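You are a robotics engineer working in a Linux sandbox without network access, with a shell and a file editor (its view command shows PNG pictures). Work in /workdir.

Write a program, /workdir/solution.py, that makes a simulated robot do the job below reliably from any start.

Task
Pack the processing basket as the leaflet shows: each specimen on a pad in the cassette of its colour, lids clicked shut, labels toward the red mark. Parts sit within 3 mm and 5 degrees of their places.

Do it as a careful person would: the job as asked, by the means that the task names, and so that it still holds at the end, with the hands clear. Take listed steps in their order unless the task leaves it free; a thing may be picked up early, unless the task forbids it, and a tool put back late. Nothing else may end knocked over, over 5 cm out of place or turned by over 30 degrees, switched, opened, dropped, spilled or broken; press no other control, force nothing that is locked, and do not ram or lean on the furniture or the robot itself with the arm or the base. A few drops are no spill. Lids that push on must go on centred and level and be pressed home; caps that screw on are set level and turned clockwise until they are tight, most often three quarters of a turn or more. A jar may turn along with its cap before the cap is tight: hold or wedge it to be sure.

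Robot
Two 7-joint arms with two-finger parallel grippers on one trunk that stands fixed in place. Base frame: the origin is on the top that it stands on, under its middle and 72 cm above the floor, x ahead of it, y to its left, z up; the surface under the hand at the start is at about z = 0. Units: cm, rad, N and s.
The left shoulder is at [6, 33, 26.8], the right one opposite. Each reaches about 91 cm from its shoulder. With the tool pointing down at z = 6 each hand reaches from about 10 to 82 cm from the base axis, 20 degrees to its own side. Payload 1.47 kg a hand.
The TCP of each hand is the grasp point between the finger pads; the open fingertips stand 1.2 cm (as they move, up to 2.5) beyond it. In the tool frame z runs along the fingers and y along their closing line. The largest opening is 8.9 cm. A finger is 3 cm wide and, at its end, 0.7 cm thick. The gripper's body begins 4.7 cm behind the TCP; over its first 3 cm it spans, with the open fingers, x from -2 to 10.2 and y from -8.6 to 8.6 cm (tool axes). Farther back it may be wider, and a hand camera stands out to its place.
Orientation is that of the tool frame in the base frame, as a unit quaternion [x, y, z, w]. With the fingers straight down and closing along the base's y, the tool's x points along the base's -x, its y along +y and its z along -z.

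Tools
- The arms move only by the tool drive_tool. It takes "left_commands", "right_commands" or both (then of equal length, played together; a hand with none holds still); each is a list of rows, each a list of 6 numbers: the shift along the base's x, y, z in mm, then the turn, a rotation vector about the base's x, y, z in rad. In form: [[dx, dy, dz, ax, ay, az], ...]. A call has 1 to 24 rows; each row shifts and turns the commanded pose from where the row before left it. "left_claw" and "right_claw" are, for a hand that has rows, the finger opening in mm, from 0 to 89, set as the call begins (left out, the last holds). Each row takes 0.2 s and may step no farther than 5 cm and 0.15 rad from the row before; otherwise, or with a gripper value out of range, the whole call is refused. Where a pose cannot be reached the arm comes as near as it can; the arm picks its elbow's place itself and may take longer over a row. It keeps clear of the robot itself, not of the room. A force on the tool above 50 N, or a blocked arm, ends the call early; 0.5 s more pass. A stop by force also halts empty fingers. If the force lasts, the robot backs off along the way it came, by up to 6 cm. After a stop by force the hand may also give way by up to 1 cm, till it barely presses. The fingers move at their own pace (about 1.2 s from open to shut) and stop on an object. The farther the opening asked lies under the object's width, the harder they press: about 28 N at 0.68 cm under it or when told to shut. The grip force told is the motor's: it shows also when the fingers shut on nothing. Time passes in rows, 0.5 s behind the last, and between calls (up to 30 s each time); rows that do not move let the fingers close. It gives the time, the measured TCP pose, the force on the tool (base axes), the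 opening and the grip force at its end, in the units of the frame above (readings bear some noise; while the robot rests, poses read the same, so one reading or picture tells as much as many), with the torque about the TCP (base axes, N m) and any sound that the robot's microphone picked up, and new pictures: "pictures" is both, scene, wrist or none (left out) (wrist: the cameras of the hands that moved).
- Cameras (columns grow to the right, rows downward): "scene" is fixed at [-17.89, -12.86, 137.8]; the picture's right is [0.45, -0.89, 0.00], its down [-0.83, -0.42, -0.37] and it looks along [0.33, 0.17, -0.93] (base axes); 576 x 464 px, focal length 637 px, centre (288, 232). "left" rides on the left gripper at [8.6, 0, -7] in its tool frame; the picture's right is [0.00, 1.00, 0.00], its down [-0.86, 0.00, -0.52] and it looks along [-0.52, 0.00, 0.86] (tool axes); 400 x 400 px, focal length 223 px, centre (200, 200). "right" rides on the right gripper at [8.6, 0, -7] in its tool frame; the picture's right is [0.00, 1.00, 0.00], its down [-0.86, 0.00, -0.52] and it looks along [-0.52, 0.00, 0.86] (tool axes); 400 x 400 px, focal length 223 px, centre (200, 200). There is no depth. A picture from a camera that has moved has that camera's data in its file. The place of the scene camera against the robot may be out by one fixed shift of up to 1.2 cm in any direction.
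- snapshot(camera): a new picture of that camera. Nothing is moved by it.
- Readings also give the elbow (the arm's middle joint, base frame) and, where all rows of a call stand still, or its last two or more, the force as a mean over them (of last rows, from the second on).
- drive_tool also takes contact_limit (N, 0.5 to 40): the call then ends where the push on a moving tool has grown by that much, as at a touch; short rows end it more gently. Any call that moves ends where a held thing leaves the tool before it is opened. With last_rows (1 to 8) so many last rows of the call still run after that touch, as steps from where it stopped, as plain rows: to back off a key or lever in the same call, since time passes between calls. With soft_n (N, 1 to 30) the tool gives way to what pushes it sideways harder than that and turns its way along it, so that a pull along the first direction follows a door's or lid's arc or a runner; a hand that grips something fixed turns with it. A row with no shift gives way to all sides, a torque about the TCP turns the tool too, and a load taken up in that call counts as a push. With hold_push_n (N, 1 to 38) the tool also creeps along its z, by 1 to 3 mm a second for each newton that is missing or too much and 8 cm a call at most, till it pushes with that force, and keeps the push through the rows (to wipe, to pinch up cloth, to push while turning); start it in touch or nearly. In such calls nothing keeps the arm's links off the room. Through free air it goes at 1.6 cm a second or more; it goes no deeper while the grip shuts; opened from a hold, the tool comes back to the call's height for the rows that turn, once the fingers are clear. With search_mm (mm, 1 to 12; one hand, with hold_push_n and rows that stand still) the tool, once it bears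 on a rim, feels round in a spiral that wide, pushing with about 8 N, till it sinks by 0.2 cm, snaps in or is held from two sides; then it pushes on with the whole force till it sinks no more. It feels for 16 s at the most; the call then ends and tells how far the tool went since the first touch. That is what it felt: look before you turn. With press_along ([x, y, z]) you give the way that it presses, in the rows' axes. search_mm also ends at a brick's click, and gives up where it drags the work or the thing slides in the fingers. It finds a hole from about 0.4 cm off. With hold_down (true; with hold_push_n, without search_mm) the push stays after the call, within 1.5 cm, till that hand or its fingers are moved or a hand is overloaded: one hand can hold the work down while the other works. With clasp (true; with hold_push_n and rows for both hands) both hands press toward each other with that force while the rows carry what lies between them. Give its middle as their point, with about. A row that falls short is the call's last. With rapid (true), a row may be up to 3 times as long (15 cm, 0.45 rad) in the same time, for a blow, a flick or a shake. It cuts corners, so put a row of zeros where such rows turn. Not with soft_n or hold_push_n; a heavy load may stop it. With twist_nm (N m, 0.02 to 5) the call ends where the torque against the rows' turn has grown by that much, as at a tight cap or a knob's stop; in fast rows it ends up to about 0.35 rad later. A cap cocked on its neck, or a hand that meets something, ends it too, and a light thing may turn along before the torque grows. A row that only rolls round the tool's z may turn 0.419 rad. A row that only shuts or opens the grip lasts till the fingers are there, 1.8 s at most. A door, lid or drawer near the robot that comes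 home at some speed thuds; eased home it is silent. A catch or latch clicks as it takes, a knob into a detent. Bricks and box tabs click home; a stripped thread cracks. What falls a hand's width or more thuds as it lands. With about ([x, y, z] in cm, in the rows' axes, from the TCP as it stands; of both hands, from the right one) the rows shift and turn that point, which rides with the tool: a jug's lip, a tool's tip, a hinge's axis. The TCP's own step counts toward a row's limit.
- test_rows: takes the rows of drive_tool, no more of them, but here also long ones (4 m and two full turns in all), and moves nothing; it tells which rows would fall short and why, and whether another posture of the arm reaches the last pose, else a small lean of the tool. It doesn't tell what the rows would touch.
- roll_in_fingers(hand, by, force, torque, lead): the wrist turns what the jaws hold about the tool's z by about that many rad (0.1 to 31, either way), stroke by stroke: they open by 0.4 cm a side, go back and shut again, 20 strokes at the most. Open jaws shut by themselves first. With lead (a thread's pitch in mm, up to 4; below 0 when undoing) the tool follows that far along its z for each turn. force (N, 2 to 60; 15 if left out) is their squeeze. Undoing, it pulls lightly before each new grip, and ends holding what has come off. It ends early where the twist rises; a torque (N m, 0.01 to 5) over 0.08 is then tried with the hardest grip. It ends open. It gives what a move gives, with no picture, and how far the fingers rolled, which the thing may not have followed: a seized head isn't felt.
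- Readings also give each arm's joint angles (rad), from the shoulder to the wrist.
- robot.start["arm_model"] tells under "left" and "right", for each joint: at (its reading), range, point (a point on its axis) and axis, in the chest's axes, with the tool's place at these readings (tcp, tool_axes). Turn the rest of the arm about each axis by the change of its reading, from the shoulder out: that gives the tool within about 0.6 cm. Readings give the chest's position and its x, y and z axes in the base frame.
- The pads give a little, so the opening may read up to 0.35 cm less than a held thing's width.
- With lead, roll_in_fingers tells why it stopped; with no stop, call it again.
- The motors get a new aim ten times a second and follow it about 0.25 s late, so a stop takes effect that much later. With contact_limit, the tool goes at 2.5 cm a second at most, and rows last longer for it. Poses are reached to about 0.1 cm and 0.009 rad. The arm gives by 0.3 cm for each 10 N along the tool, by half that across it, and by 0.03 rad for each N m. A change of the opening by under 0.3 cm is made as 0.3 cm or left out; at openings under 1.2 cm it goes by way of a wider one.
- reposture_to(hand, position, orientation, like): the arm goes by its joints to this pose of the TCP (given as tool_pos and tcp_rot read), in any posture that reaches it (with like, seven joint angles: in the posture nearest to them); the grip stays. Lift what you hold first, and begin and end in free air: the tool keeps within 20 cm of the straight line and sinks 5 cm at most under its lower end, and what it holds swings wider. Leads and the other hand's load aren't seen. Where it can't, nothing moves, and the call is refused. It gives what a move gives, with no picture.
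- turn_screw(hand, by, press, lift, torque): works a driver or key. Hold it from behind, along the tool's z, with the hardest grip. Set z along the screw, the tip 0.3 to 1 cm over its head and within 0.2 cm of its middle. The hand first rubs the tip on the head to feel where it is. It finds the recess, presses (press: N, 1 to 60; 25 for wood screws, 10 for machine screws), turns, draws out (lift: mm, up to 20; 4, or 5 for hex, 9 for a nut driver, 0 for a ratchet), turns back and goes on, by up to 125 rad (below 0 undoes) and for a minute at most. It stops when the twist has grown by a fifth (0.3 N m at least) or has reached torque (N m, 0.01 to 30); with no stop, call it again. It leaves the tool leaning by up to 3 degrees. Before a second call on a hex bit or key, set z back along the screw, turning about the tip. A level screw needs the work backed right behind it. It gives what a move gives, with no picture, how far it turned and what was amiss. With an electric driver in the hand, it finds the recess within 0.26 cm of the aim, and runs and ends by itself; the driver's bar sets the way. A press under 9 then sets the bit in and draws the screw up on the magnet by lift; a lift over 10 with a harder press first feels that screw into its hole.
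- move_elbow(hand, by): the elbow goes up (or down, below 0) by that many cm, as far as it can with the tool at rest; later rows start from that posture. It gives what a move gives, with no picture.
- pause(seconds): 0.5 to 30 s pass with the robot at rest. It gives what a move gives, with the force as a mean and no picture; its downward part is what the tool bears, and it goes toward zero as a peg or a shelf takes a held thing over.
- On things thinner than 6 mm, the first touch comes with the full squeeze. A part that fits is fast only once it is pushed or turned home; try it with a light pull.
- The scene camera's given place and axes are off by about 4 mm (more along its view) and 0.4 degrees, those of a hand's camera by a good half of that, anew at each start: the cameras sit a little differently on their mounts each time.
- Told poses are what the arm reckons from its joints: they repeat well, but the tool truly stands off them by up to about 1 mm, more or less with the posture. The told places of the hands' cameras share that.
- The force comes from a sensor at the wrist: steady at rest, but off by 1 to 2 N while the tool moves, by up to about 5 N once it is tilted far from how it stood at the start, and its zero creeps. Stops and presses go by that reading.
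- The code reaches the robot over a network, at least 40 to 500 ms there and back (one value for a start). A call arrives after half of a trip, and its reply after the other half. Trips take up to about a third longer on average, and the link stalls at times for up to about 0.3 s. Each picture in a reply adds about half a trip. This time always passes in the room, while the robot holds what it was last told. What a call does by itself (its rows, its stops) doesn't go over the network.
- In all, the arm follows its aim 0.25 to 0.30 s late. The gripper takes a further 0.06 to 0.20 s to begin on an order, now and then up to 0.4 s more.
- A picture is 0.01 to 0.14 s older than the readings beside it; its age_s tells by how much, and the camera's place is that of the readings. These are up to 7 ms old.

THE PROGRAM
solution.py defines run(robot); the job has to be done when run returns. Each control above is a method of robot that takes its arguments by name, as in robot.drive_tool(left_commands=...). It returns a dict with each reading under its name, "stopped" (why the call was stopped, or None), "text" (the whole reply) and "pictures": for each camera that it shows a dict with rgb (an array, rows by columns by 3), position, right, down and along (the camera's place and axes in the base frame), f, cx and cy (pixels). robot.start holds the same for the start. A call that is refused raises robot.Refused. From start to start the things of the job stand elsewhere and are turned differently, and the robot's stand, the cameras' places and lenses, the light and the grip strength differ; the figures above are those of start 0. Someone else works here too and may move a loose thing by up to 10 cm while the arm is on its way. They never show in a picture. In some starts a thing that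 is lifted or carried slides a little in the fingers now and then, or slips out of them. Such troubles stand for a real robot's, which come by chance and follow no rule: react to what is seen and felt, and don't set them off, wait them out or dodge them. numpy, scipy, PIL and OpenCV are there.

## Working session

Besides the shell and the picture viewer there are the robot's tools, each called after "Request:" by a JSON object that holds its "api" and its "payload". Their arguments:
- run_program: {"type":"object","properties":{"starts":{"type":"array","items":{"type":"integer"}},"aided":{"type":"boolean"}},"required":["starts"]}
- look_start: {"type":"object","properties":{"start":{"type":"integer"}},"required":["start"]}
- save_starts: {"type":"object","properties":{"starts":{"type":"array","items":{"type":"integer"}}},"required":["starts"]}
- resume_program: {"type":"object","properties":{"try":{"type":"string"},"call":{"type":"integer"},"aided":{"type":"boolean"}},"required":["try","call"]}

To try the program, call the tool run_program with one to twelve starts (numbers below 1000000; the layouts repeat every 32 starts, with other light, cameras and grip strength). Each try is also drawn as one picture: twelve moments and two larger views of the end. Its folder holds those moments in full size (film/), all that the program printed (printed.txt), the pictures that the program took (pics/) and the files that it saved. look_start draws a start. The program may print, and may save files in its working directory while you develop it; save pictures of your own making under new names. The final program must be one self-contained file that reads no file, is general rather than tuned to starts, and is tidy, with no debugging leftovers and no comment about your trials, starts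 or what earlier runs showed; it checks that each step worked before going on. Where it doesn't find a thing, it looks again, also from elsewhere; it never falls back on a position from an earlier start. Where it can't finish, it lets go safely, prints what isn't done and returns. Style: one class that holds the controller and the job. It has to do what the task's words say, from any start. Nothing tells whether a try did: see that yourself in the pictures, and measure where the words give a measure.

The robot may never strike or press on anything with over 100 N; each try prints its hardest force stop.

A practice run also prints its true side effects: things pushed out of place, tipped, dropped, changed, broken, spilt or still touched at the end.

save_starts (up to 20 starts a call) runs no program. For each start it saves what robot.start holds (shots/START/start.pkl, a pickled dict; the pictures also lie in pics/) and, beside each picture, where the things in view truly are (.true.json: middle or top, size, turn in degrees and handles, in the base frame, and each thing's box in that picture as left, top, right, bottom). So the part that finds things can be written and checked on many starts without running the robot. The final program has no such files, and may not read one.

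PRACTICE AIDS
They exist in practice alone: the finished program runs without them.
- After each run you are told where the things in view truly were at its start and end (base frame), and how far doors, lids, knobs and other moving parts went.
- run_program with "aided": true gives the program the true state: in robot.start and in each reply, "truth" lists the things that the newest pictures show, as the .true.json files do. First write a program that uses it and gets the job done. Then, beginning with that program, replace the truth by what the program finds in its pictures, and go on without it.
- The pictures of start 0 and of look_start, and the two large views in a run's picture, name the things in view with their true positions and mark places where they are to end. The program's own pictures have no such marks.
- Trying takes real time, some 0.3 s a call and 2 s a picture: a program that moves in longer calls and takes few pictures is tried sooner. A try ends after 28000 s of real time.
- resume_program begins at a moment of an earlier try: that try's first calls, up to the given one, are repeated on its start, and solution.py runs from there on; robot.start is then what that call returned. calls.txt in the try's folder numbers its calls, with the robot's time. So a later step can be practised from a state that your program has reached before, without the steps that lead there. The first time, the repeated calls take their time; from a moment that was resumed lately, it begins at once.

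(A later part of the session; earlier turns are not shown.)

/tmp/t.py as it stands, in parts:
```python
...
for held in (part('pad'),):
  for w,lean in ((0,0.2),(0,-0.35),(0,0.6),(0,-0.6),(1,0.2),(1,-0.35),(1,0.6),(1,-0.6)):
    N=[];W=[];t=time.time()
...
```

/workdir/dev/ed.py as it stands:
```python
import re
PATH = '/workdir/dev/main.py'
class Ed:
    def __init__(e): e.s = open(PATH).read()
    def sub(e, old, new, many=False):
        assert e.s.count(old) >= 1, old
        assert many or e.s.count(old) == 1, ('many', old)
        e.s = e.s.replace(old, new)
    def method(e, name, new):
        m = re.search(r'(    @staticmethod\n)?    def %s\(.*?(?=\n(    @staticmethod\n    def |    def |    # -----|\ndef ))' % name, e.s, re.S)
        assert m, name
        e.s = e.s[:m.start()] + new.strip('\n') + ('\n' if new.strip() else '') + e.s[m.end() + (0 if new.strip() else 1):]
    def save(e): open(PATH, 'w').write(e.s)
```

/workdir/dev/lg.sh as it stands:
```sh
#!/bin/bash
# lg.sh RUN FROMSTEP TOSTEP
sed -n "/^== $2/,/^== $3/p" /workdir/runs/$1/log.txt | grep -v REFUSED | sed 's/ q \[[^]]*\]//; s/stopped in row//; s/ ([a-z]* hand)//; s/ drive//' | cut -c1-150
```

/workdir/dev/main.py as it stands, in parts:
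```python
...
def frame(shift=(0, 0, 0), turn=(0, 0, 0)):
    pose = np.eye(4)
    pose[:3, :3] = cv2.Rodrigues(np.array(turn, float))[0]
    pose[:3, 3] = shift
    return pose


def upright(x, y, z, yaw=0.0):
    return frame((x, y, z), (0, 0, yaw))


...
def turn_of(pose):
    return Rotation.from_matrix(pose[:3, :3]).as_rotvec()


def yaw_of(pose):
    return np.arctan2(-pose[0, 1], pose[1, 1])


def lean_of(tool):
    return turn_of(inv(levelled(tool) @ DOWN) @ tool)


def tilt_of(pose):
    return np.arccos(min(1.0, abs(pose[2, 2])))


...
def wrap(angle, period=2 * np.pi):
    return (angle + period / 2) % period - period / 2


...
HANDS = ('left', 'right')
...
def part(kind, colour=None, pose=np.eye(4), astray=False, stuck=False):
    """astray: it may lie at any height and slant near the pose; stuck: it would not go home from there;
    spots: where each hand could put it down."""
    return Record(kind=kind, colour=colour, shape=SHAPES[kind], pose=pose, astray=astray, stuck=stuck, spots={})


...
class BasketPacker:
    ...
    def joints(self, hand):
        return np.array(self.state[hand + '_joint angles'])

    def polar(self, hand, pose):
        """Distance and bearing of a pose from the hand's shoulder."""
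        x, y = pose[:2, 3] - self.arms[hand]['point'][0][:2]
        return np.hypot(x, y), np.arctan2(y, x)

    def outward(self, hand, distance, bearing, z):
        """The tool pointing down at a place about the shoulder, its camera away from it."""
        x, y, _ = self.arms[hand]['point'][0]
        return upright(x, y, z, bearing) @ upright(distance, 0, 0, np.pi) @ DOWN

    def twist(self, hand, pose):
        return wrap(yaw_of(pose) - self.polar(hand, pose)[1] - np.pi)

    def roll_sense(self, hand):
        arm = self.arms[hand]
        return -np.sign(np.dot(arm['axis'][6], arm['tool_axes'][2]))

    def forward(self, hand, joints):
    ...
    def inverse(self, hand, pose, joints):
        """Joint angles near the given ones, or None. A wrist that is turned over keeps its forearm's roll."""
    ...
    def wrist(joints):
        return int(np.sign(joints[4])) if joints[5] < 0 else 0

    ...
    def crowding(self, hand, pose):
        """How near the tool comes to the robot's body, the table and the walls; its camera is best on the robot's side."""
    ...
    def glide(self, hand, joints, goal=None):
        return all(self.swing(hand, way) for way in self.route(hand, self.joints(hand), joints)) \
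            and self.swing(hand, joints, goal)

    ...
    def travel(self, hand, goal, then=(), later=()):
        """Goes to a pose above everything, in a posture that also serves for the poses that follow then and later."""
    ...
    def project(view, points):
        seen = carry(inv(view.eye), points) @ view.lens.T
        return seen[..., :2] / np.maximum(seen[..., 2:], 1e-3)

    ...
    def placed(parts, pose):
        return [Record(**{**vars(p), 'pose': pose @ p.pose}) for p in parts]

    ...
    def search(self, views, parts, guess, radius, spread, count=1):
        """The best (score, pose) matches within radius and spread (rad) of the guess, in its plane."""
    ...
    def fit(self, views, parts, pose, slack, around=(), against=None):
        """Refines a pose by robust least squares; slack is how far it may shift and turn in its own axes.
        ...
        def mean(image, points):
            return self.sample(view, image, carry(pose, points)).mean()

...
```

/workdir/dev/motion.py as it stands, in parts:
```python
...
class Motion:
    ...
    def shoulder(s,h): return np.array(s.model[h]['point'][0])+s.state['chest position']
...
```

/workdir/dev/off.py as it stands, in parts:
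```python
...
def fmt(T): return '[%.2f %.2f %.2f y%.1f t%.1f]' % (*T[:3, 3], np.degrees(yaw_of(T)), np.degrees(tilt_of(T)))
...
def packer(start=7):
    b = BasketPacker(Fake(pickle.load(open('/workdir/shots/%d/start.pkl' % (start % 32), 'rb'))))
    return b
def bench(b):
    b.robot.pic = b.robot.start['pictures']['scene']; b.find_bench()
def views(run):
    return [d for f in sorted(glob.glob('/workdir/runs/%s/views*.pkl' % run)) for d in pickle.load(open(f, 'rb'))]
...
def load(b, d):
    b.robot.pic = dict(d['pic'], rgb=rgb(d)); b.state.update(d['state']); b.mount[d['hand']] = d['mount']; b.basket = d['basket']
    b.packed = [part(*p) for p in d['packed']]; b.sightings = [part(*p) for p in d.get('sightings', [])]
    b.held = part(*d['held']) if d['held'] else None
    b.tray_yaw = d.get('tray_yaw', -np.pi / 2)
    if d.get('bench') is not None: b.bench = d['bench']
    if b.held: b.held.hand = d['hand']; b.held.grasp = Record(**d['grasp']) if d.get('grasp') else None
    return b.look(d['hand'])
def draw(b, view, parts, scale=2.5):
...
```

```bash
cd /workdir; cat > /tmp/e.py <<'E'
import sys; sys.path.insert(0,'/workdir/dev')
from ed import Ed
e=Ed()
e.sub("            jacobian[:, 4] *= not self.wrist(joints) or abs(joints[6]) > 3\n", "")
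e.sub('''"""Joint angles near the given ones, or None. A wrist that is turned over keeps its forearm's roll."""''','''"""Joint angles for the pose near the given ones, or None."""''')
e.method('posture', '''
    def posture(self, hand, pose, wrist):
        """Joint angles with the elbow up, or None. wrist is 0 for the usual posture and 1 or -1 for those
        with the wrist turned over and the elbow to one side, which reach closer to the shoulder."""
        sense, (distance, bearing) = self.roll_sense(hand), self.polar(hand, pose)
        seed = (-sense * bearing, 0, 0, 2.3, 0, 0.8)
        if wrist:
            back = (24 - distance) / 32
            aside = np.arctan2(0.3 * wrist, back)
            seed = (seed[0] + aside, -np.hypot(0.3, back), -0.85 * aside, 2.5 + 1.3 * back, 2.6 * wrist, -0.8)
        roll = wrap(sense * (yaw_of(pose) - yaw_of(self.forward(hand, np.r_[seed, 0])[0])))
        for last in (roll, -roll)[:1 + (abs(roll) > 2.7)]:
            joints = self.inverse(hand, pose, seed + (last,))
            if joints is not None and self.wrist(joints) == wrist:
                return joints
        return None
''')
e.save()
E
python3 /tmp/e.py
cat > /tmp/t2.py <<'E'
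import sys,re,glob; sys.path.insert(0,'/workdir/dev')
from off import *
b=packer(2)
h='right'
for z in (3,13,30):
  for r in (13,15,18,22,28,35,45,52,56):
    J=[b.posture(h,b.outward(h,r,0,z)@upright(0,0,0,t),1) for t in np.arange(-3,3.2,0.1)]
    j=J[45]
    if j is not None: print(z,r,j,'elbow',b.forward(h,j)[1][3]-[6,-33,0], sum(j is None for j in J), max(j[1] for j in J if j is not None).round(2), max(j[4] for j in J if j is not None).round(2))
E
python3 /tmp/t2.py; sed -i 's/((0,0.2),/((1,0),(0,0.2),/' /tmp/t.py; python3 /tmp/t.py
```

```text
3 13 [ 0.92 -0.24 -0.71  2.94  2.74 -0.41 -1.05] elbow [ 0.81 -4.52 56.22] 0 -0.22 2.79
3 15 [ 1.06 -0.18 -0.89  2.87  2.79 -0.41 -1.14] elbow [ 2.58 -3.7  56.23] 0 -0.17 2.82
3 18 [ 1.49 -0.08 -1.42  2.75  2.95 -0.41 -1.39] elbow [ 5.04 -1.82 56.09] 0 -0.07 2.97
3 22 [ 2.07 -0.21 -1.92  2.64  2.68 -0.47 -1.08] elbow [ 8.16 -4.6  55.06] 0 -0.21 2.7
3 28 [ 2.23 -0.44 -2.02  2.46  2.41 -0.61 -0.84] elbow [12.58 -8.54 52.39] 0 -0.34 2.62
3 35 [ 2.46 -0.57 -2.25  2.18  2.44 -0.71 -0.95] elbow [16.99 -8.48 49.72] 0 -0.52 2.55
3 45 [ 2.69 -0.8  -2.44  1.7   2.5  -0.89 -1.12] elbow [22.8  -7.37 44.44] 0 -0.78 2.54
3 52 [ 2.82 -1.02 -2.5   1.25  2.52 -1.07 -1.25] elbow [26.73 -5.52 38.65] 0 -1.01 2.54
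3 56 [ 2.93 -1.22 -2.5   0.84  2.51 -1.24 -1.36] elbow [28.95 -2.93 32.99] 0 -1.21 2.58
13 13 [ 0.79 -0.64 -0.49  2.85  2.77 -0.91 -1.02] elbow [ -8.07 -11.58  53.02] 0 -0.63 2.79
13 15 [ 0.87 -0.58 -0.58  2.79  2.74 -0.89 -1.01] elbow [ -5.81 -11.38  53.69] 0 -0.57 2.76
13 18 [ 1.03 -0.51 -0.75  2.71  2.69 -0.88 -0.99] elbow [ -2.56 -11.27  54.24] 0 -0.48 2.73
13 22 [ 1.29 -0.45 -1.02  2.58  2.63 -0.88 -0.98] elbow [  1.43 -11.2   54.35] 0 -0.4 2.7
13 28 [ 1.7  -0.33 -1.49  2.36  2.7  -0.86 -1.13] elbow [ 6.35 -8.35 54.66] 0 -0.31 2.72
13 35 [ 2.22 -0.42 -2.    2.09  2.67 -0.93 -1.16] elbow [12.18 -8.06 52.74] 0 -0.41 2.68
13 45 [ 2.6  -0.67 -2.31  1.63  2.6  -1.09 -1.2 ] elbow [19.92 -7.46 47.62] 0 -0.66 2.61
13 52 [ 2.8  -0.91 -2.42  1.17  2.56 -1.27 -1.29] elbow [25.15 -5.29 41.8 ] 0 -0.9 2.58
13 56 [ 2.96 -1.15 -2.45  0.66  2.52 -1.46 -1.41] elbow [28.5  -1.72 35.17] 0 -1.14 2.56
30 13 [ 0.78 -0.78 -0.33  2.44  2.91 -1.45 -1.08] elbow [-11.01 -13.12  51.16] 0 -0.78 2.91
30 15 [ 0.87 -0.74 -0.41  2.4   2.87 -1.44 -1.05] elbow [ -8.8  -13.63  51.77] 0 -0.73 2.87
30 18 [ 1.03 -0.69 -0.54  2.33  2.8  -1.43 -1.  ] elbow [ -5.51 -14.29  52.33] 0 -0.62 2.87
30 22 [ 1.17 -0.6  -0.71  2.23  2.76 -1.41 -1.02] elbow [ -1.99 -13.59  53.21] 0 -0.54 2.82
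30 28 [ 1.3  -0.38 -0.98  2.02  2.82 -1.35 -1.22] elbow [ 1.97 -9.06 55.09] 0 -0.37 2.83
30 35 [ 1.99 -0.25 -1.77  1.75  2.89 -1.35 -1.37] elbow [ 8.05 -5.46 54.94] 0 -0.24 2.9
30 45 [ 2.6  -0.6  -2.18  1.25  2.66 -1.53 -1.29] elbow [18.5  -5.99 49.33] 0 -0.58 2.69
True 1 0 89 1.0 bad 0 14.5 22.6 -0.1 1.0
True 0 0.2 95 2.5 bad 0 14.7 20.0 -0.0 1.7
True 0 -0.35 96 2.8 bad 0 14.8 27.4 -2.6 1.8
     [-0.61 -0.59  0.29  2.85 -0.47  1.1   2.13] [-0.33  0.01 -0.16  2.32  0.69  1.06 -2.19] [ 0.84 13.55 15.03 -0.  ]
     [ 0.39 -0.31 -0.22  2.63  0.48  1.19 -2.37] [ 0.65 -0.32  0.24  2.66 -0.57  1.07  2.22] [ 0.92 12.67 15.03 -2.42]
True 0 0.6 80 4.3 bad 11 12.5 26.6 -5.4 2.4
True 0 -0.6 78 2.9 bad 0 14.6 18.9 -2.6 1.8
     [ 2.71 -0.48 -2.06  1.9   2.74 -0.87  2.73] [ 3.03 -0.85 -2.06  1.47  2.22 -1.16 -2.21] [ 0.37 15.   15.63 -0.01]
True 1 0.2 78 2.6 bad 1 14.5 25.5 -0.1 1.7
     [ 1.19 -0.9  -0.83  2.75  2.53 -0.85 -0.15] [ 2.54  0.07 -1.72  2.36  2.75 -0.8   1.76] [ 0.1  13.04 15.25 -0.01]
     [ 2.3   0.24 -2.18  2.44  2.96 -0.67  1.2 ] [ 2.94 -0.79 -2.3   1.53  2.57 -1.46 -2.99] [ 0.29 13.9  18.49  0.  ]
True 1 -0.35 72 3.6 bad 6 7.4 27.9 -12.0 2.2
     [ 2.25 -0.87 -2.81  1.27  2.95 -1.64  0.16] [ 2.19  0.31 -1.12  2.35  2.89 -1.02 -0.81] [ 0.53 15.   26.24  0.  ]
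     [ 0.74 -0.44 -0.13  2.93  2.17 -0.82 -0.97] [ 2.42 -1.19 -2.15  0.9   2.82 -1.55  1.31] [ 1.03 14.97 30.73 -0.02]
True 1 0.6 60 3.7 bad 14 8.5 30.7 -4.5 2.1
     [ 2.55 -0.42 -1.89  2.36  3.03 -1.18 -2.53] [ 2.8  -0.32 -2.54  2.22  2.74 -1.26  3.01] [ 1.17 13.9  15.    0.  ]
     [ 2.13 -0.82 -1.61  2.28  2.84 -1.12 -1.78] [ 2.3  -0.13 -2.29  2.4   2.07 -0.76  2.08] [ 0.09 12.48 15.1  -0.  ]
True 1 -0.6 52 3.7 bad 12 3.7 36.7 -8.9 2.2
```

```bash
cd /workdir; cat > /tmp/e.py <<'E'
import sys; sys.path.insert(0,'/workdir/dev')
from ed import Ed
e=Ed()
e.method('inverse', '''
    def inverse(self, hand, pose, joints):
        """Joint angles for the pose near the given ones, or None.
        With the wrist turned over the elbow is drawn to one side, which keeps the forearm's roll off its end."""
        low, high = np.transpose(self.arms[hand]['range']) + [[0.02], [-0.02]]
        joints = np.clip(joints, low, high)
        aside = upright(0, 0, 0, self.polar(hand, pose)[1])[:3, 1] * self.wrist(joints) * self.roll_sense(hand)
        for count in range(40):
            tool, points, axes = self.forward(hand, joints)
            error = np.r_[(pose - tool)[:3, 3] / 30, turn_of(pose @ inv(tool)), (8 - (points[3] - points[0]) @ aside) / 30]
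            if abs(error[:6]).max() < 2e-3:
                return joints
            elbow = np.cross(axes, points[3] - points) @ aside * (np.arange(7) < 3) * (count < 7)
            jacobian = np.c_[np.cross(axes, tool[:3, 3] - points) / 30, axes, elbow / 30].T
            for _ in range(2):
                step = jacobian.T @ np.linalg.solve(jacobian @ jacobian.T + 1e-4 * np.eye(7), error)
                jacobian = jacobian * ~((joints <= low) & (step < 0) | (joints >= high) & (step > 0))
            joints = np.clip(joints + step / max(1, 2 * abs(step).max()), low, high)
        return None
''')
e.method('posture', '''
    def posture(self, hand, pose, wrist):
        """Joint angles with the elbow up, or None. wrist is 0 for the usual posture and 1 or -1 for those
        with the wrist turned over, which reach closer to the shoulder."""
        sense, (distance, bearing) = self.roll_sense(hand), self.polar(hand, pose)
        aside = wrist * min(distance / 13, 2.6)
        seed = (aside - sense * bearing, -0.5 * abs(wrist), -aside, 2.3, 2.6 * wrist, -0.8 if wrist else 0.8)
        roll = wrap(sense * (yaw_of(pose) - yaw_of(self.forward(hand, np.r_[seed, 0])[0])))
        for last in (roll, -roll)[:1 + (abs(roll) > 2.7)]:
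            joints = self.inverse(hand, pose, seed + (last,))
            if joints is not None and self.wrist(joints) == wrist:
                return joints
        return None
''')
e.method('stand_off', '''
    def stand_off(self, hand, joints):
        """For a posture that leans or is close to the shoulder, goes to an upright one in which the hand can turn."""
        pose = self.forward(hand, joints)[0]
        distance, bearing = self.polar(hand, pose)
        if distance < 20 or tilt_of(pose) > 0.3:
            clear = self.outward(hand, np.clip(distance, 23, 52), bearing, pose[2, 3])
            if (joints := self.inverse(hand, clear @ upright(0, 0, 0, -self.twist(hand, pose)), joints)) is not None:
                self.glide(hand, joints)
''')
e.save()
E
python3 /tmp/e.py; python3 /tmp/t2.py; sed -i "s/h='right'/h='left'/; s/for z in (3,13,30)/for z in (3,)/" /tmp/t2.py; python3 /tmp/t2.py
cat > /tmp/t3.py <<'E'
import sys,re,glob; sys.path.insert(0,'/workdir/dev')
from off import *
class Sim(BasketPacker):
    def put(s,h,j): s.state[h+'_joint angles']=j; s.aim[h]=s.forward(h,j)[0]
    def swing(s,h,j,goal=None):
        Q=[s.forward(h,x)[0] for x in np.linspace(s.joints(h),j,9)]
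        L=np.array([lean_of(q) for q in Q]); s.dev=max(s.dev,norm(L-np.linspace(L[0],L[-1],9),axis=1).max()); s.low=min(s.low,min(q[2,3] for q in Q)); s.n+=1
        s.put(h,j); return True
    def rise(s,*a): pass
    def reachable(s,*a): return True
b=Sim(packer(2).robot); bench(b)
rng=np.random.default_rng(0)
for held in (part('pad'),):
  for w,lean in ((0,0),(1,0),(0,0.2),(0,-0.35),(0,0.6),(0,-0.6),(1,0.2),(1,-0.35),(1,0.6),(1,-0.6)):
    W=[];t=time.time()
    for k in range(100):
        h=HANDS[k%2]
        P=[b.outward(h,r,rng.uniform(-0.8,0.8),15)@upright(0,0,0,rng.uniform(-3.14,3.14))@frame(turn=(0,lean,0)) for r in (rng.uniform(13,50) if w else rng.uniform(22,55),rng.uniform(22,55))]
        J=[b.posture(h,p,w) for p in P]
        if any(j is None for j in J) or any(b.crowding(h,p)>8 for p in P): continue
        b.held=held; b.put(h,J[0]); b.dev=0;b.low=99;b.n=0
        assert b.travel(h,P[1])
        W.append((b.dev,b.low,b.n))
        if W[-1][0]>0.04 and sum(x[0]>0.04 for x in W)<3: print('    ',*J,np.round(W[-1],2))
    W=np.array(W); print(bool(held),w,lean,len(W),W[:,2].mean().round(1),'bad',(W[:,0]>0.04).sum(),W[:,1].min().round(1),round(time.time()-t,1))
E
python3 /tmp/t3.py
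```

```text
3 13 [ 1.21 -0.35 -0.89  2.98  2.5  -0.47 -0.71] elbow [ 1.32 -7.98 55.45] 0 -0.16 3.02
3 15 [ 1.37 -0.33 -1.08  2.92  2.47 -0.48 -0.71] elbow [ 3.05 -7.98 55.32] 0 -0.13 2.94
3 18 [ 1.62 -0.32 -1.36  2.82  2.43 -0.5  -0.72] elbow [ 5.55 -7.94 54.95] 0 -0.09 2.92
3 22 [ 1.92 -0.34 -1.69  2.68  2.43 -0.53 -0.78] elbow [ 8.47 -7.98 54.2 ] 0 -0.14 2.91
3 28 [ 2.26 -0.42 -2.05  2.45  2.45 -0.6  -0.88] elbow [12.55 -7.98 52.58] 0 -0.27 2.88
3 35 [ 2.49 -0.55 -2.29  2.17  2.48 -0.7  -0.98] elbow [16.94 -7.98 49.93] 0 -0.46 2.75
3 45 [ 2.66 -0.81 -2.39  1.71  2.46 -0.9  -1.09] elbow [22.83 -7.98 44.14] 0 -0.75 2.66
3 52 [ 2.7  -1.11 -2.23  1.28  2.26 -1.16 -1.11] elbow [26.8  -7.98 36.97] 0 -1.02 2.52
3 56 [ 2.75 -1.61 -1.45  0.92  1.47 -1.64 -1.12] elbow [29.03 -6.46 26.18] 0 -1.28 2.23
13 13 [ 0.57 -0.58 -0.36  2.84  2.89 -0.87 -1.21] elbow [-9.14 -7.97 54.  ] 0 -0.53 3.03
13 15 [ 0.65 -0.51 -0.45  2.78  2.86 -0.85 -1.2 ] elbow [-6.75 -7.97 54.69] 0 -0.47 2.95
13 18 [ 0.82 -0.42 -0.62  2.69  2.82 -0.83 -1.18] elbow [-3.38 -7.97 55.29] 0 -0.36 2.94
13 22 [ 1.12 -0.34 -0.92  2.56  2.77 -0.83 -1.16] elbow [ 0.72 -7.98 55.48] 0 -0.25 2.92
13 28 [ 1.7  -0.31 -1.5   2.35  2.72 -0.86 -1.15] elbow [ 6.29 -7.96 54.79] 0 -0.18 2.89
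13 35 [ 2.23 -0.41 -2.01  2.09  2.67 -0.93 -1.16] elbow [12.17 -7.97 52.77] 0 -0.36 2.76
13 45 [ 2.57 -0.69 -2.26  1.63  2.56 -1.1  -1.17] elbow [19.99 -7.98 47.35] 0 -0.64 2.66
13 52 [ 2.67 -1.03 -2.08  1.2   2.27 -1.36 -1.13] elbow [25.54 -7.97 39.81] 0 -0.93 2.49
13 56 [ 2.83 -1.32 -1.74  0.74  1.86 -1.64 -1.22] elbow [28.8  -3.92 33.14] 0 -1.17 2.4
30 13 [ 0.47 -0.72 -0.21  2.43  3.   -1.42 -1.31] elbow [-13.23  -7.95  52.27] 0 -0.71 3.02
30 15 [ 0.52 -0.65 -0.26  2.39  2.98 -1.39 -1.3 ] elbow [-11.32  -7.98  53.17] 0 -0.64 3.0
30 18 [ 0.61 -0.56 -0.35  2.31  2.95 -1.36 -1.3 ] elbow [-8.35 -7.98 54.25] 0 -0.54 2.98
30 22 [ 0.78 -0.45 -0.52  2.21  2.92 -1.34 -1.28] elbow [-4.35 -7.94 55.17] 0 -0.42 2.96
30 28 [ 1.23 -0.34 -0.95  2.02  2.86 -1.34 -1.27] elbow [ 1.65 -7.98 55.44] 0 -0.28 2.92
30 35 [ 1.93 -0.36 -1.61  1.76  2.77 -1.38 -1.25] elbow [ 8.62 -7.98 54.15] 0 -0.36 2.78
30 45 [ 2.51 -0.7  -1.93  1.27  2.5  -1.58 -1.17] elbow [19.22 -7.98 48.08] 0 -0.63 2.61
3 13 [ 1.21 -0.35 -0.89  2.98  2.5  -0.47  2.58] elbow [ 1.35 74.02 55.45] 0 -0.16 3.03
3 15 [ 1.37 -0.33 -1.08  2.92  2.46 -0.48  2.58] elbow [ 3.08 74.02 55.31] 0 -0.13 2.94
3 18 [ 1.63 -0.32 -1.36  2.82  2.43 -0.5   2.56] elbow [ 5.57 73.98 54.94] 0 -0.09 2.92
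3 22 [ 1.92 -0.34 -1.69  2.68  2.43 -0.53  2.51] elbow [ 8.49 74.02 54.19] 0 -0.14 2.91
3 28 [ 2.26 -0.42 -2.05  2.45  2.45 -0.6   2.41] elbow [12.57 74.02 52.57] 0 -0.27 2.88
3 35 [ 2.49 -0.55 -2.28  2.17  2.48 -0.7   2.3 ] elbow [16.96 74.02 49.91] 0 -0.46 2.75
3 45 [ 2.66 -0.82 -2.39  1.71  2.45 -0.91  2.2 ] elbow [22.84 74.02 44.11] 0 -0.75 2.66
3 52 [ 2.7  -1.11 -2.23  1.28  2.26 -1.16  2.18] elbow [26.81 74.02 36.93] 0 -1.02 2.52
3 56 [ 2.75 -1.61 -1.45  0.92  1.47 -1.64  2.16] elbow [29.04 72.45 26.19] 0 -1.28 2.23
True 0 0 99 1.1 bad 0 14.8 0.8
True 1 0 86 2.2 bad 0 15.0 1.6
True 0 0.2 98 3.4 bad 0 14.6 2.2
True 0 -0.35 95 3.1 bad 0 14.6 1.8
     [ 0.48  0.21 -0.09  2.03  0.29  1.45 -2.76] [ 1.33  0.26 -0.99  2.1   0.15  1.51  2.98] [ 0.25 14.84  9.  ]
True 0 0.6 85 3.7 bad 1 14.5 2.2
True 0 -0.6 80 3.7 bad 0 14.5 2.2
     [ 0.65 -0.33 -0.98  2.44  2.88 -0.73  2.8 ] [ 2.98 -1.22 -1.75  1.15  1.78 -1.64 -1.17] [ 0.55 15.    1.  ]
True 1 0.2 83 3.8 bad 1 14.5 2.4
True 1 -0.35 67 4.4 bad 0 14.6 2.6
     [ 1.78 -0.67 -2.01  2.02  3.03 -1.18  1.04] [ 2.33 -1.39 -1.79  0.47  2.45 -1.64  1.59] [ 0.05 15.    3.  ]
     [ 3.03 -0.99 -2.07  1.39  2.9  -1.21  1.57] [ 2.62 -1.02 -2.03  1.53  1.77 -1.64 -0.75] [ 0.4  13.76  4.  ]
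True 1 0.6 52 6.5 bad 2 13.8 3.1
True 1 -0.6 59 6.4 bad 0 14.5 3.7
```

```bash
cd /workdir; cat > /tmp/e.py <<'E'
import sys; sys.path.insert(0,'/workdir/dev')
from ed import Ed
e=Ed()
e.sub('''        aside = upright(0, 0, 0, self.polar(hand, pose)[1])[:3, 1] * self.wrist(joints) * self.roll_sense(hand)
''','''        distance, bearing = self.polar(hand, pose)
        aside = upright(0, 0, 0, bearing)[:3, 1] * self.wrist(joints) * self.roll_sense(hand)
''')
e.sub('''            error = np.r_[(pose - tool)[:3, 3] / 30, turn_of(pose @ inv(tool)), (8 - (points[3] - points[0]) @ aside) / 30]
''','''            lack = 10 - distance / 9 - (points[3] - points[0]) @ aside
            error = np.r_[(pose - tool)[:3, 3] / 30, turn_of(pose @ inv(tool)), lack / 30]
''')
e.sub('''max(3 * abs(np.sin(joints[4])) + 3 * max(0, 1.2 - joints[3]) for joints in postures)''','''3 * max(abs(np.sin(joints[4] - 2.6 * wrist)) + max(0, 1.2 - joints[3]) for joints in postures)''')
e.sub("strain + 0.2 * (abs(wrist) + (wrist != now))","strain + 0.8 * abs(wrist) + 0.2 * (wrist != now)")
e.save()
E
python3 /tmp/e.py; python3 /tmp/t2.py | tail -4; python3 /tmp/t3.py | grep True
grep -n "left the\|SETBACK" runs/019_start*/log.txt | sed 's/ q \[[^]]*\]//' | cut -c6-220 | head -70
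```

```text
3 35 [ 2.61 -0.5  -2.44  2.15  2.62 -0.66  2.17] elbow [16.84 72.08 50.58] 0 -0.46 2.75
3 45 [ 2.82 -0.74 -2.64  1.68  2.69 -0.84  2.01] elbow [22.74 71.02 45.33] 0 -0.74 2.69
3 52 [ 2.89 -0.98 -2.64  1.24  2.66 -1.04  1.95] elbow [26.72 70.24 39.19] 0 -0.98 2.66
3 56 [ 2.88 -1.25 -2.34  0.85  2.35 -1.27  1.99] elbow [28.94 69.8  32.54] 0 -1.25 2.35
True 0 0 99 1.1 bad 0 14.8 0.8
True 1 0 86 2.4 bad 0 14.6 1.8
True 0 0.2 98 3.4 bad 0 14.6 2.2
True 0 -0.35 95 3.1 bad 0 14.6 1.8
True 0 0.6 85 3.7 bad 1 14.5 2.2
True 0 -0.6 80 3.7 bad 0 14.5 2.2
True 1 0.2 83 4.0 bad 0 14.6 2.6
True 1 -0.35 67 4.5 bad 0 14.5 2.8
True 1 0.6 51 6.7 bad 1 12.9 3.3
True 1 -0.6 59 6.5 bad 0 14.5 3.9
019_start12/log.txt:127:  #224 repos right t 373.0 [40.85, -41.59, 13.32] F [0.0, 0.2, -0.1] w 4.17 0.0  stopped (right hand): the held thing left the tool 
019_start12/log.txt:128:* SETBACK #224 v49 7:lid the lid left the fingers
019_start12/log.txt:252:  #427 drive right t 709.2 [23.92, -26.17, 13.04] F [0.6, 0.1, -0.2] w 3.64 0.1  stopped in row 3 (right hand): the held thing left the tool 
019_start12/log.txt:253:* SETBACK #427 v87 12:pad the pad left the fingers
019_start12/log.txt:358:  #630 repos right t 1052.1 [31.83, -12.32, 13.67] F [0.6, 0.4, -0.3] w 4.12 0.0  stopped (right hand): the held thing left the tool 
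019_start12/log.txt:359:* SETBACK #630 v122 17:lid the lid left the fingers
019_start17/log.txt:50:* SETBACK #80 v20 2:cassette the place of the cassette is out of reach
019_start17/log.txt:69:* SETBACK #119 v23 2:cassette the place of the cassette is out of reach
019_start17/log.txt:116:* SETBACK #190 v34 3:pad the place of the pad is out of reach
019_start17/log.txt:145:* SETBACK #228 v37 3:pad the place of the pad is out of reach
019_start17/log.txt:147:  #230 drive right t 365.8 [32.89, -24.82, 13.14] F [-0.4, 0.4, -0.4] w 3.89 0.0  stopped in row 5 (right hand): the held thing left the tool 
019_start17/log.txt:307:  #530 drive left t 825.1 [25.86, 14.95, 13.15] F [0.4, 0.0, -0.2] w 4.57 0.0 thud stopped in row 24 (left hand): the held thing left the tool 
019_start17/log.txt:308:* SETBACK #530 v91 11:cassette the cassette left the fingers
019_start17/log.txt:359:* SETBACK #613 v105 12:pad the place of the pad is out of reach
019_start17/log.txt:388:* SETBACK #651 v108 12:pad the place of the pad is out of reach
019_start17/log.txt:390:  #653 drive right t 1028.9 [45.46, -26.42, 13.04] F [-0.5, 0.1, -0.3] w 3.92 0.0  stopped in row 13 (right hand): the held thing left the tool 
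019_start17/log.txt:485:  #832 repos right t 1306.1 [36.02, -23.74, 13.34] F [-0.6, 0.3, 0.5] w 4.46 0.1  stopped (right hand): the held thing left the tool 
019_start17/log.txt:486:* SETBACK #832 v139 17:lid the lid left the fingers
019_start2/log.txt:70:* SETBACK #113 v25 3:pad the place of the pad is out of reach
019_start25/log.txt:154:  #267 repos left t 421.0 [45.38, 6.24, 12.92] F [2.1, 4.4, 1.2] w 4.52 0.1  stopped (left hand): the held thing left the tool 
019_start25/log.txt:155:* SETBACK #267 v57 8:lid the lid left the fingers
019_start25/log.txt:250:* SETBACK #452 v94 10:cassette the cassette does not sit in its place
019_start25/log.txt:338:  #608 drive left t 981.4 [26.79, 4.91, 6.12] F [-0.9, 0.4, 0.3] w 3.4 0.1  stopped in row 5 (left hand): the held thing left the tool 
019_start25/log.txt:339:* SETBACK #608 v127 15:specimen the specimen left the fingers
019_start25/log.txt:383:  #689 repos left t 1099.7 [23.64, -5.68, 13.45] F [1.4, 1.6, -0.1] w 4.52 0.1  stopped (left hand): the held thing left the tool 
019_start25/log.txt:384:* SETBACK #689 v141 17:lid the lid left the fingers
019_start25/log.txt:391:  #710 repos left t 1132.5 [43.32, 2.99, 13.62] F [1.5, 2.2, -0.5] w 4.48 0.1 thud stopped (left hand): the held thing left the tool 
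019_start25/log.txt:392:* SETBACK #710 v147 17:lid the lid left the fingers
019_start25/log.txt:433:  #792 drive left t 1276.4 [74.98, 13.74, 6.44] F [-0.4, 0.3, -0.5] w 0.6 0.2  stopped in row 5 (left hand): the held thing left the tool 
019_start25/log.txt:434:* SETBACK #792 v165 18:cover the cover left the fingers
019_start3/log.txt:217:* SETBACK #408 v80 11:cassette the place of the cassette is out of reach
019_start3/log.txt:227:* SETBACK #438 v83 11:cassette the place of the cassette is out of reach
019_start4/log.txt:29:  #44 drive left t 80.2 [37.47, 39.89, 12.84] F [-0.3, 0.4, 0.2] w 4.52 0.0  stopped in row 4 (left hand): the held thing left the tool 
019_start4/log.txt:30:* SETBACK #44 v16 1:cassette the cassette left the fingers
019_start4/log.txt:163:* SETBACK #289 v61 8:lid the lid left the fingers
019_start4/log.txt:164:  #290 drive right t 503.3 [19.88, 1.13, 7.46] F [-0.4, 0.0, 0.0] w 4.44 0.0  stopped in row 1 (right hand): the held thing left the tool 
019_start4/log.txt:165:* SETBACK #290 v61 8:lid the right hand was stopped on its way
019_start4/log.txt:222:  #405 drive right t 661.1 [20.01, 1.13, 6.78] F [-0.6, -0.7, 2.0] w 4.52 0.0  stopped in row 2 (right hand): the held thing left the tool 
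019_start4/log.txt:223:* SETBACK #405 v67 8:lid the lid left the fingers
019_start4/log.txt:319:* SETBACK #587 v76 8:lid the lid did not go into its place
019_start4/log.txt:374:  #696 drive right t 1072.7 [19.72, 1.05, 7.83] F [-0.5, 0.1, 0.2] w 4.52 0.1  stopped in row 11 (right hand): the held thing left the tool 
019_start4/log.txt:375:* SETBACK #696 v82 8:lid the lid left the fingers
019_start4/log.txt:471:* SETBACK #876 v91 8:lid the lid did not go into its place
019_start4/log.txt:566:* SETBACK #1067 v98 8:lid the lid did not go into its place
019_start4/log.txt:661:* SETBACK #1253 v105 8:lid the lid did not go into its place
019_start4/log.txt:662:  #1255 repos right t 1860.3 [25.68, 2.6, 13.45] F [0.0, -0.6, -0.2] w 4.52 0.0  stopped (right hand): the held thing left the tool 
019_start4/log.txt:727:* SETBACK #1347 v119 10:cassette the place of the cassette is out of reach
019_start7/log.txt:84:* SETBACK #128 v26 3:pad the place of the pad is out of reach
019_start7/log.txt:218:  #374 drive left t 640.0 [42.65, 33.18, 15.01] F [0.5, -0.6, -0.1] w 7.59 0.1  stopped in row 4 (left hand): the held thing left the tool 
019_start7/log.txt:219:* SETBACK #374 v67 9:tier the tier left the fingers
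019_start7/log.txt:259:  #455 drive left t 783.0 [32.2, 24.92, 13.03] F [0.4, -0.3, -0.2] w 4.51 0.1 thud stopped in row 24 (left hand): the held thing left the tool 
019_start7/log.txt:260:* SETBACK #455 v83 11:cassette the cassette left the fingers
019_start9/log.txt:277:* SETBACK #505 v92 13:pad the place of the pad is out of reach
019_start9/log.txt:332:* SETBACK #610 v107 15:specimen the place of the specimen is out of reach
019_start9/log.txt:352:* SETBACK #646 v110 15:specimen the place of the specimen is out of reach
```

```bash
cd /workdir; grep -h " seat .*cassette" runs/019_start*/log.txt runs/017_start*/log.txt | python3 -c "
import sys,re
import numpy as np
R=[]
for l in sys.stdin:
    m=re.search(r'True \[(\S+) (\S+) (\S+) y(\S+) t(\S+)\].*\((\d+)/(\d+)\)',l)
    if m:
        v=list(map(float,m.groups())); R.append(v)
        if abs(v[2])/0.35+np.radians(v[4])/0.09>1.0: print(l.strip()[:150])
    else: print(l.strip()[:150])
R=np.array(R); print(len(R),R.mean(0).round(2),R.std(0).round(2))
" | head -40; dev/lg.sh 019_start25 10:cassette 11:cassette | head -40
```

```text
v101 seat 10:cassette True [-0.01 0.01 0.17 y0.1 t2.7] err [-0.04  0.09  0.2 ] yaw -0.3 tilt 0 (53/60)
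v15 seat 1:cassette True [0.06 -0.08 0.39 y0.1 t4.3] err [-0.18  0.05  0.32] yaw 0.2 tilt 0 (40/60)
v136 seat 10:cassette True [-0.07 0.00 0.23 y-0.1 t3.7] err [-0.15  0.14  0.22] yaw 0.0 tilt 0 (57/60)
66 [1.000e-02 0.000e+00 8.000e-02 3.000e-02 6.800e-01 5.906e+01 6.000e+01] [0.06 0.04 0.06 0.16 0.8  3.18 0.  ]
== 10:cassette blue #400 t=646.8 real=1411
  v84 detect cassette blue 30 ['[85.64 26.83 0.40 y-169.6 t0.0]']
*   v85 spots 10:cassette 8 ['[50.68 42.16 0.00 y-124.6 t0.0]'] 19s
  #405 left t 662.8 [46.13, 20.54, 23.98] F [-1.1, 0.5, -0.1] w 8.2 0.1   
*   hover #407 10:cassette left (1, 1) cost 6.5 [80.54 25.90 14.75 y10.4 t20.1] [ 0.1  0.8  0.   1.2 -0.2  0.8 -2.8] 38s
  v86 inspect 10:cassette True [86.29 27.06 0.40 y-166.8 t0.0] err [-0.01  0.06 -0.05] yaw 0.2 tilt 0 (12/42)
  v87 both [86.29 27.06 0.45 y-167.2 t0.5] err [-0.01  0.06 -0.  ] yaw -0.2 tilt 0 (75/75)
  #413 left t 677.6 [85.52, 26.92, 2.65] F [-0.3, 0.6, -0.5] w 7.48 26.9   
  #419 left t 692.7 [51.11, 42.71, 2.61] F [-0.9, 0.9, -0.3] w 7.48 26.0   6: TOUCH 
  #420 left t 693.7 [51.13, 42.72, 2.57] F [-1.0, 0.6, -0.4] w 7.48 26.5   2: TOUCH 
  #421 left t 695.0 [51.13, 42.74, 2.57] F [-1.0, 0.6, -0.3] w 8.2 0.1   
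*   set aside #422 10:cassette [50.68 42.08 0.32 y55.0 t0.1] 
*   v88 spots 10:cassette 8 ['[42.12 37.85 0.00 y-124.6 t0.0]'] 5s
  #426 left t 702.4 [46.14, 45.37, 24.02] F [-1.4, 0.8, -0.2] w 5.88 0.0   
  hover #428 10:cassette left (0, 0) cost 0.0 [50.69 42.08 13.01 y145.0 t0.1] [-0.1  0.1 -0.1  2.2  0.   0.8 -0.8] 18s
  v89 inspect 10:cassette True [50.67 42.10 0.00 y56.0 t0.0] err [-0.03 -0.   -0.05] yaw 0.0 tilt 0 (21/50)
  v90 both [50.64 42.11 0.09 y56.0 t0.3] err [-0.06  0.01  0.04] yaw 0.0 tilt 0 (100/100)
  #434 left t 714.0 [50.69, 42.09, 2.86] F [-1.3, 0.7, 0.3] w 5.2 26.9   
  v91 hold 10:cassette [-0.01 -0.02 -0.15 y-0.0 t0.4] err [-0.04  0.03  0.09] yaw -0.2 tilt 0 (40/40)
  v91 basket True [50.18 21.35 0.05 y-112.9 t0.1] err [-0.02  0.05 -0.  ] yaw 0.1 tilt 0 (210/210)
  v92 hold 10:cassette [0.03 -0.00 -0.15 y-0.0 t0.3] err [-0.04 -0.    0.07] yaw 0.2 tilt 0 (40/40)
  #444 left t 730.9 [51.83, 25.11, 7.79] F [-1.0, 0.4, 0.2] w 5.2 27.7   15: TOUCH 
  #445 left t 732.2 [51.82, 25.08, 7.68] F [-1.5, 0.4, -1.4] w 5.2 26.5   3: TOUCH 
  #446 left t 734.5 [51.93, 25.08, 7.22] F [-2.9, 0.3, 6.9] w 5.2 26.8   
  lower 10:cassette True 7 [ 0.13 -0.03  0.09]
  #447 left t 735.9 [51.92, 25.08, 7.22] F [-1.4, 0.4, 0.1] w 5.88 0.1   
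  v93 basket True [50.24 21.36 0.04 y-113.3 t0.1] err [ 0.04  0.05 -0.01] yaw -0.3 tilt 0 (129/129)
  v93 seat 10:cassette True [0.39 0.05 0.12 y0.3 t2.4] err [-0.18 -0.27  0.12] yaw 0.0 tilt 0 (47/60)
* SETBACK #452 v94 10:cassette the cassette does not sit in its place
*   v95 examine 10:cassette [51.75 24.74 4.47 y-113.0 t2.4] -> [51.90 25.04 4.53 y-112.9 t0.0] err [-0.    0.04  0.18] yaw 0.1 tilt 0 13s
*   v96 spots 10:cassette 8 ['[42.64 36.36 0.00 y-34.6 t0.0]'] 7s
  hover #460 10:cassette left (0, 0) cost 0.0 [51.90 25.04 14.46 y-22.9 t0.0] [0.2 0.1 0.  2.2 0.  0.9 2.9] 15s
  v98 both [51.86 25.07 4.50 y-113.0 t0.5] err [-0.03  0.07  0.15] yaw -0.0 tilt 0 (100/100)
  #466 left t 764.5 [51.84, 25.05, 7.45] F [-1.3, 1.0, 0.1] w 5.2 27.0   
  v99 hold 10:cassette [0.02 -0.02 0.05 y0.2 t0.4] err [-0.06  0.03  0.09] yaw -0.1 tilt 0 (40/40)
  v99 basket True [50.20 21.44 0.06 y-113.2 t0.1] err [0.01 0.13 0.01] yaw -0.2 tilt 0 (211/211)
  v100 hold 10:cassette [-0.03 -0.01 0.09 y0.2 t0.4] err [-0.01  0.06  0.07] yaw -0.1 tilt 0 (40/40)
  #478 left t 779.2 [51.81, 25.2, 7.88] F [-1.2, 0.6, -1.2] w 5.2 27.7   16: TOUCH 
  #479 left t 780.4 [51.85, 25.18, 7.85] F [-1.6, 0.8, -0.3] w 5.2 27.3   3: TOUCH 
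  #480 left t 782.6 [51.94, 25.17, 7.44] F [-5.8, -0.2, 9.5] w 5.2 27.5   
```

```bash
cd /workdir; grep -l "v15 seat 1:cassette True \[0.06 -0.08" runs/01[79]*/log.txt; grep -l "v136 seat 10:cassette" runs/01[79]*/log.txt; cat > /tmp/t.py <<'E'
import sys,re,glob; sys.path.insert(0,'/workdir/dev')
from off import *
ims=[]
for run,i,x,z,col in (('019_start25',93,-4.1,4.3,'blue'),('019_start25',101,-4.1,4.3,'blue'),('019_start7',15,-4.1,1.8,'yellow')):
    b=packer(int(run.split('start')[1])); d=views(run)[i]; v=load(b,d)
    G=b.basket@upright(x,0,z); around=b.placed(b.packed,b.basket)
    for slack in ((0.3,0.3,0.3,0.05,0.05,0.05),(0.15,0.15,0.05,0.005,0.005,0.03)):
      for c in (None,col):
        f=b.fit([v],[part('cassette',c)],G,slack,around); print(run,i,slack[2],c,fmt(inv(G)@f.pose),f.count,f.probes)
    im=draw(b,v,[part('cassette',None,G)],4); c=(b.project(v,G[:3,3])*4).astype(int)
    ims.append(im[c[1]-250:c[1]+250,c[0]-250:c[0]+250])
cv2.imwrite('/tmp/a.png',np.hstack(ims))
E
python3 /tmp/t.py
```

```text
runs/019_start7/log.txt
runs/017_start25/log.txt
019_start25 93 0.3 None [-0.04 0.01 0.26 y-0.0 t4.9] 41 60
019_start25 93 0.3 blue [-0.04 0.02 0.26 y-0.0 t4.8] 40 60
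019_start25 93 0.05 None [-0.04 0.15 0.06 y-0.1 t0.1] 51 60
019_start25 93 0.05 blue [-0.04 -0.05 0.02 y-0.0 t0.0] 39 60
019_start25 101 0.3 None [0.00 0.07 0.19 y0.0 t2.9] 53 60
019_start25 101 0.3 blue [-0.00 0.06 0.19 y-0.0 t3.1] 52 60
019_start25 101 0.05 None [0.00 0.12 0.07 y0.1 t0.1] 51 60
019_start25 101 0.05 blue [0.00 0.12 0.07 y0.1 t0.2] 51 60
019_start7 15 0.3 None [0.06 -0.09 0.38 y0.1 t4.2] 40 60
019_start7 15 0.3 yellow [0.06 0.05 0.10 y0.1 t0.3] 60 60
019_start7 15 0.05 None [0.06 0.07 0.03 y0.1 t0.0] 60 60
019_start7 15 0.05 yellow [0.06 0.07 0.03 y0.1 t0.0] 60 60
```

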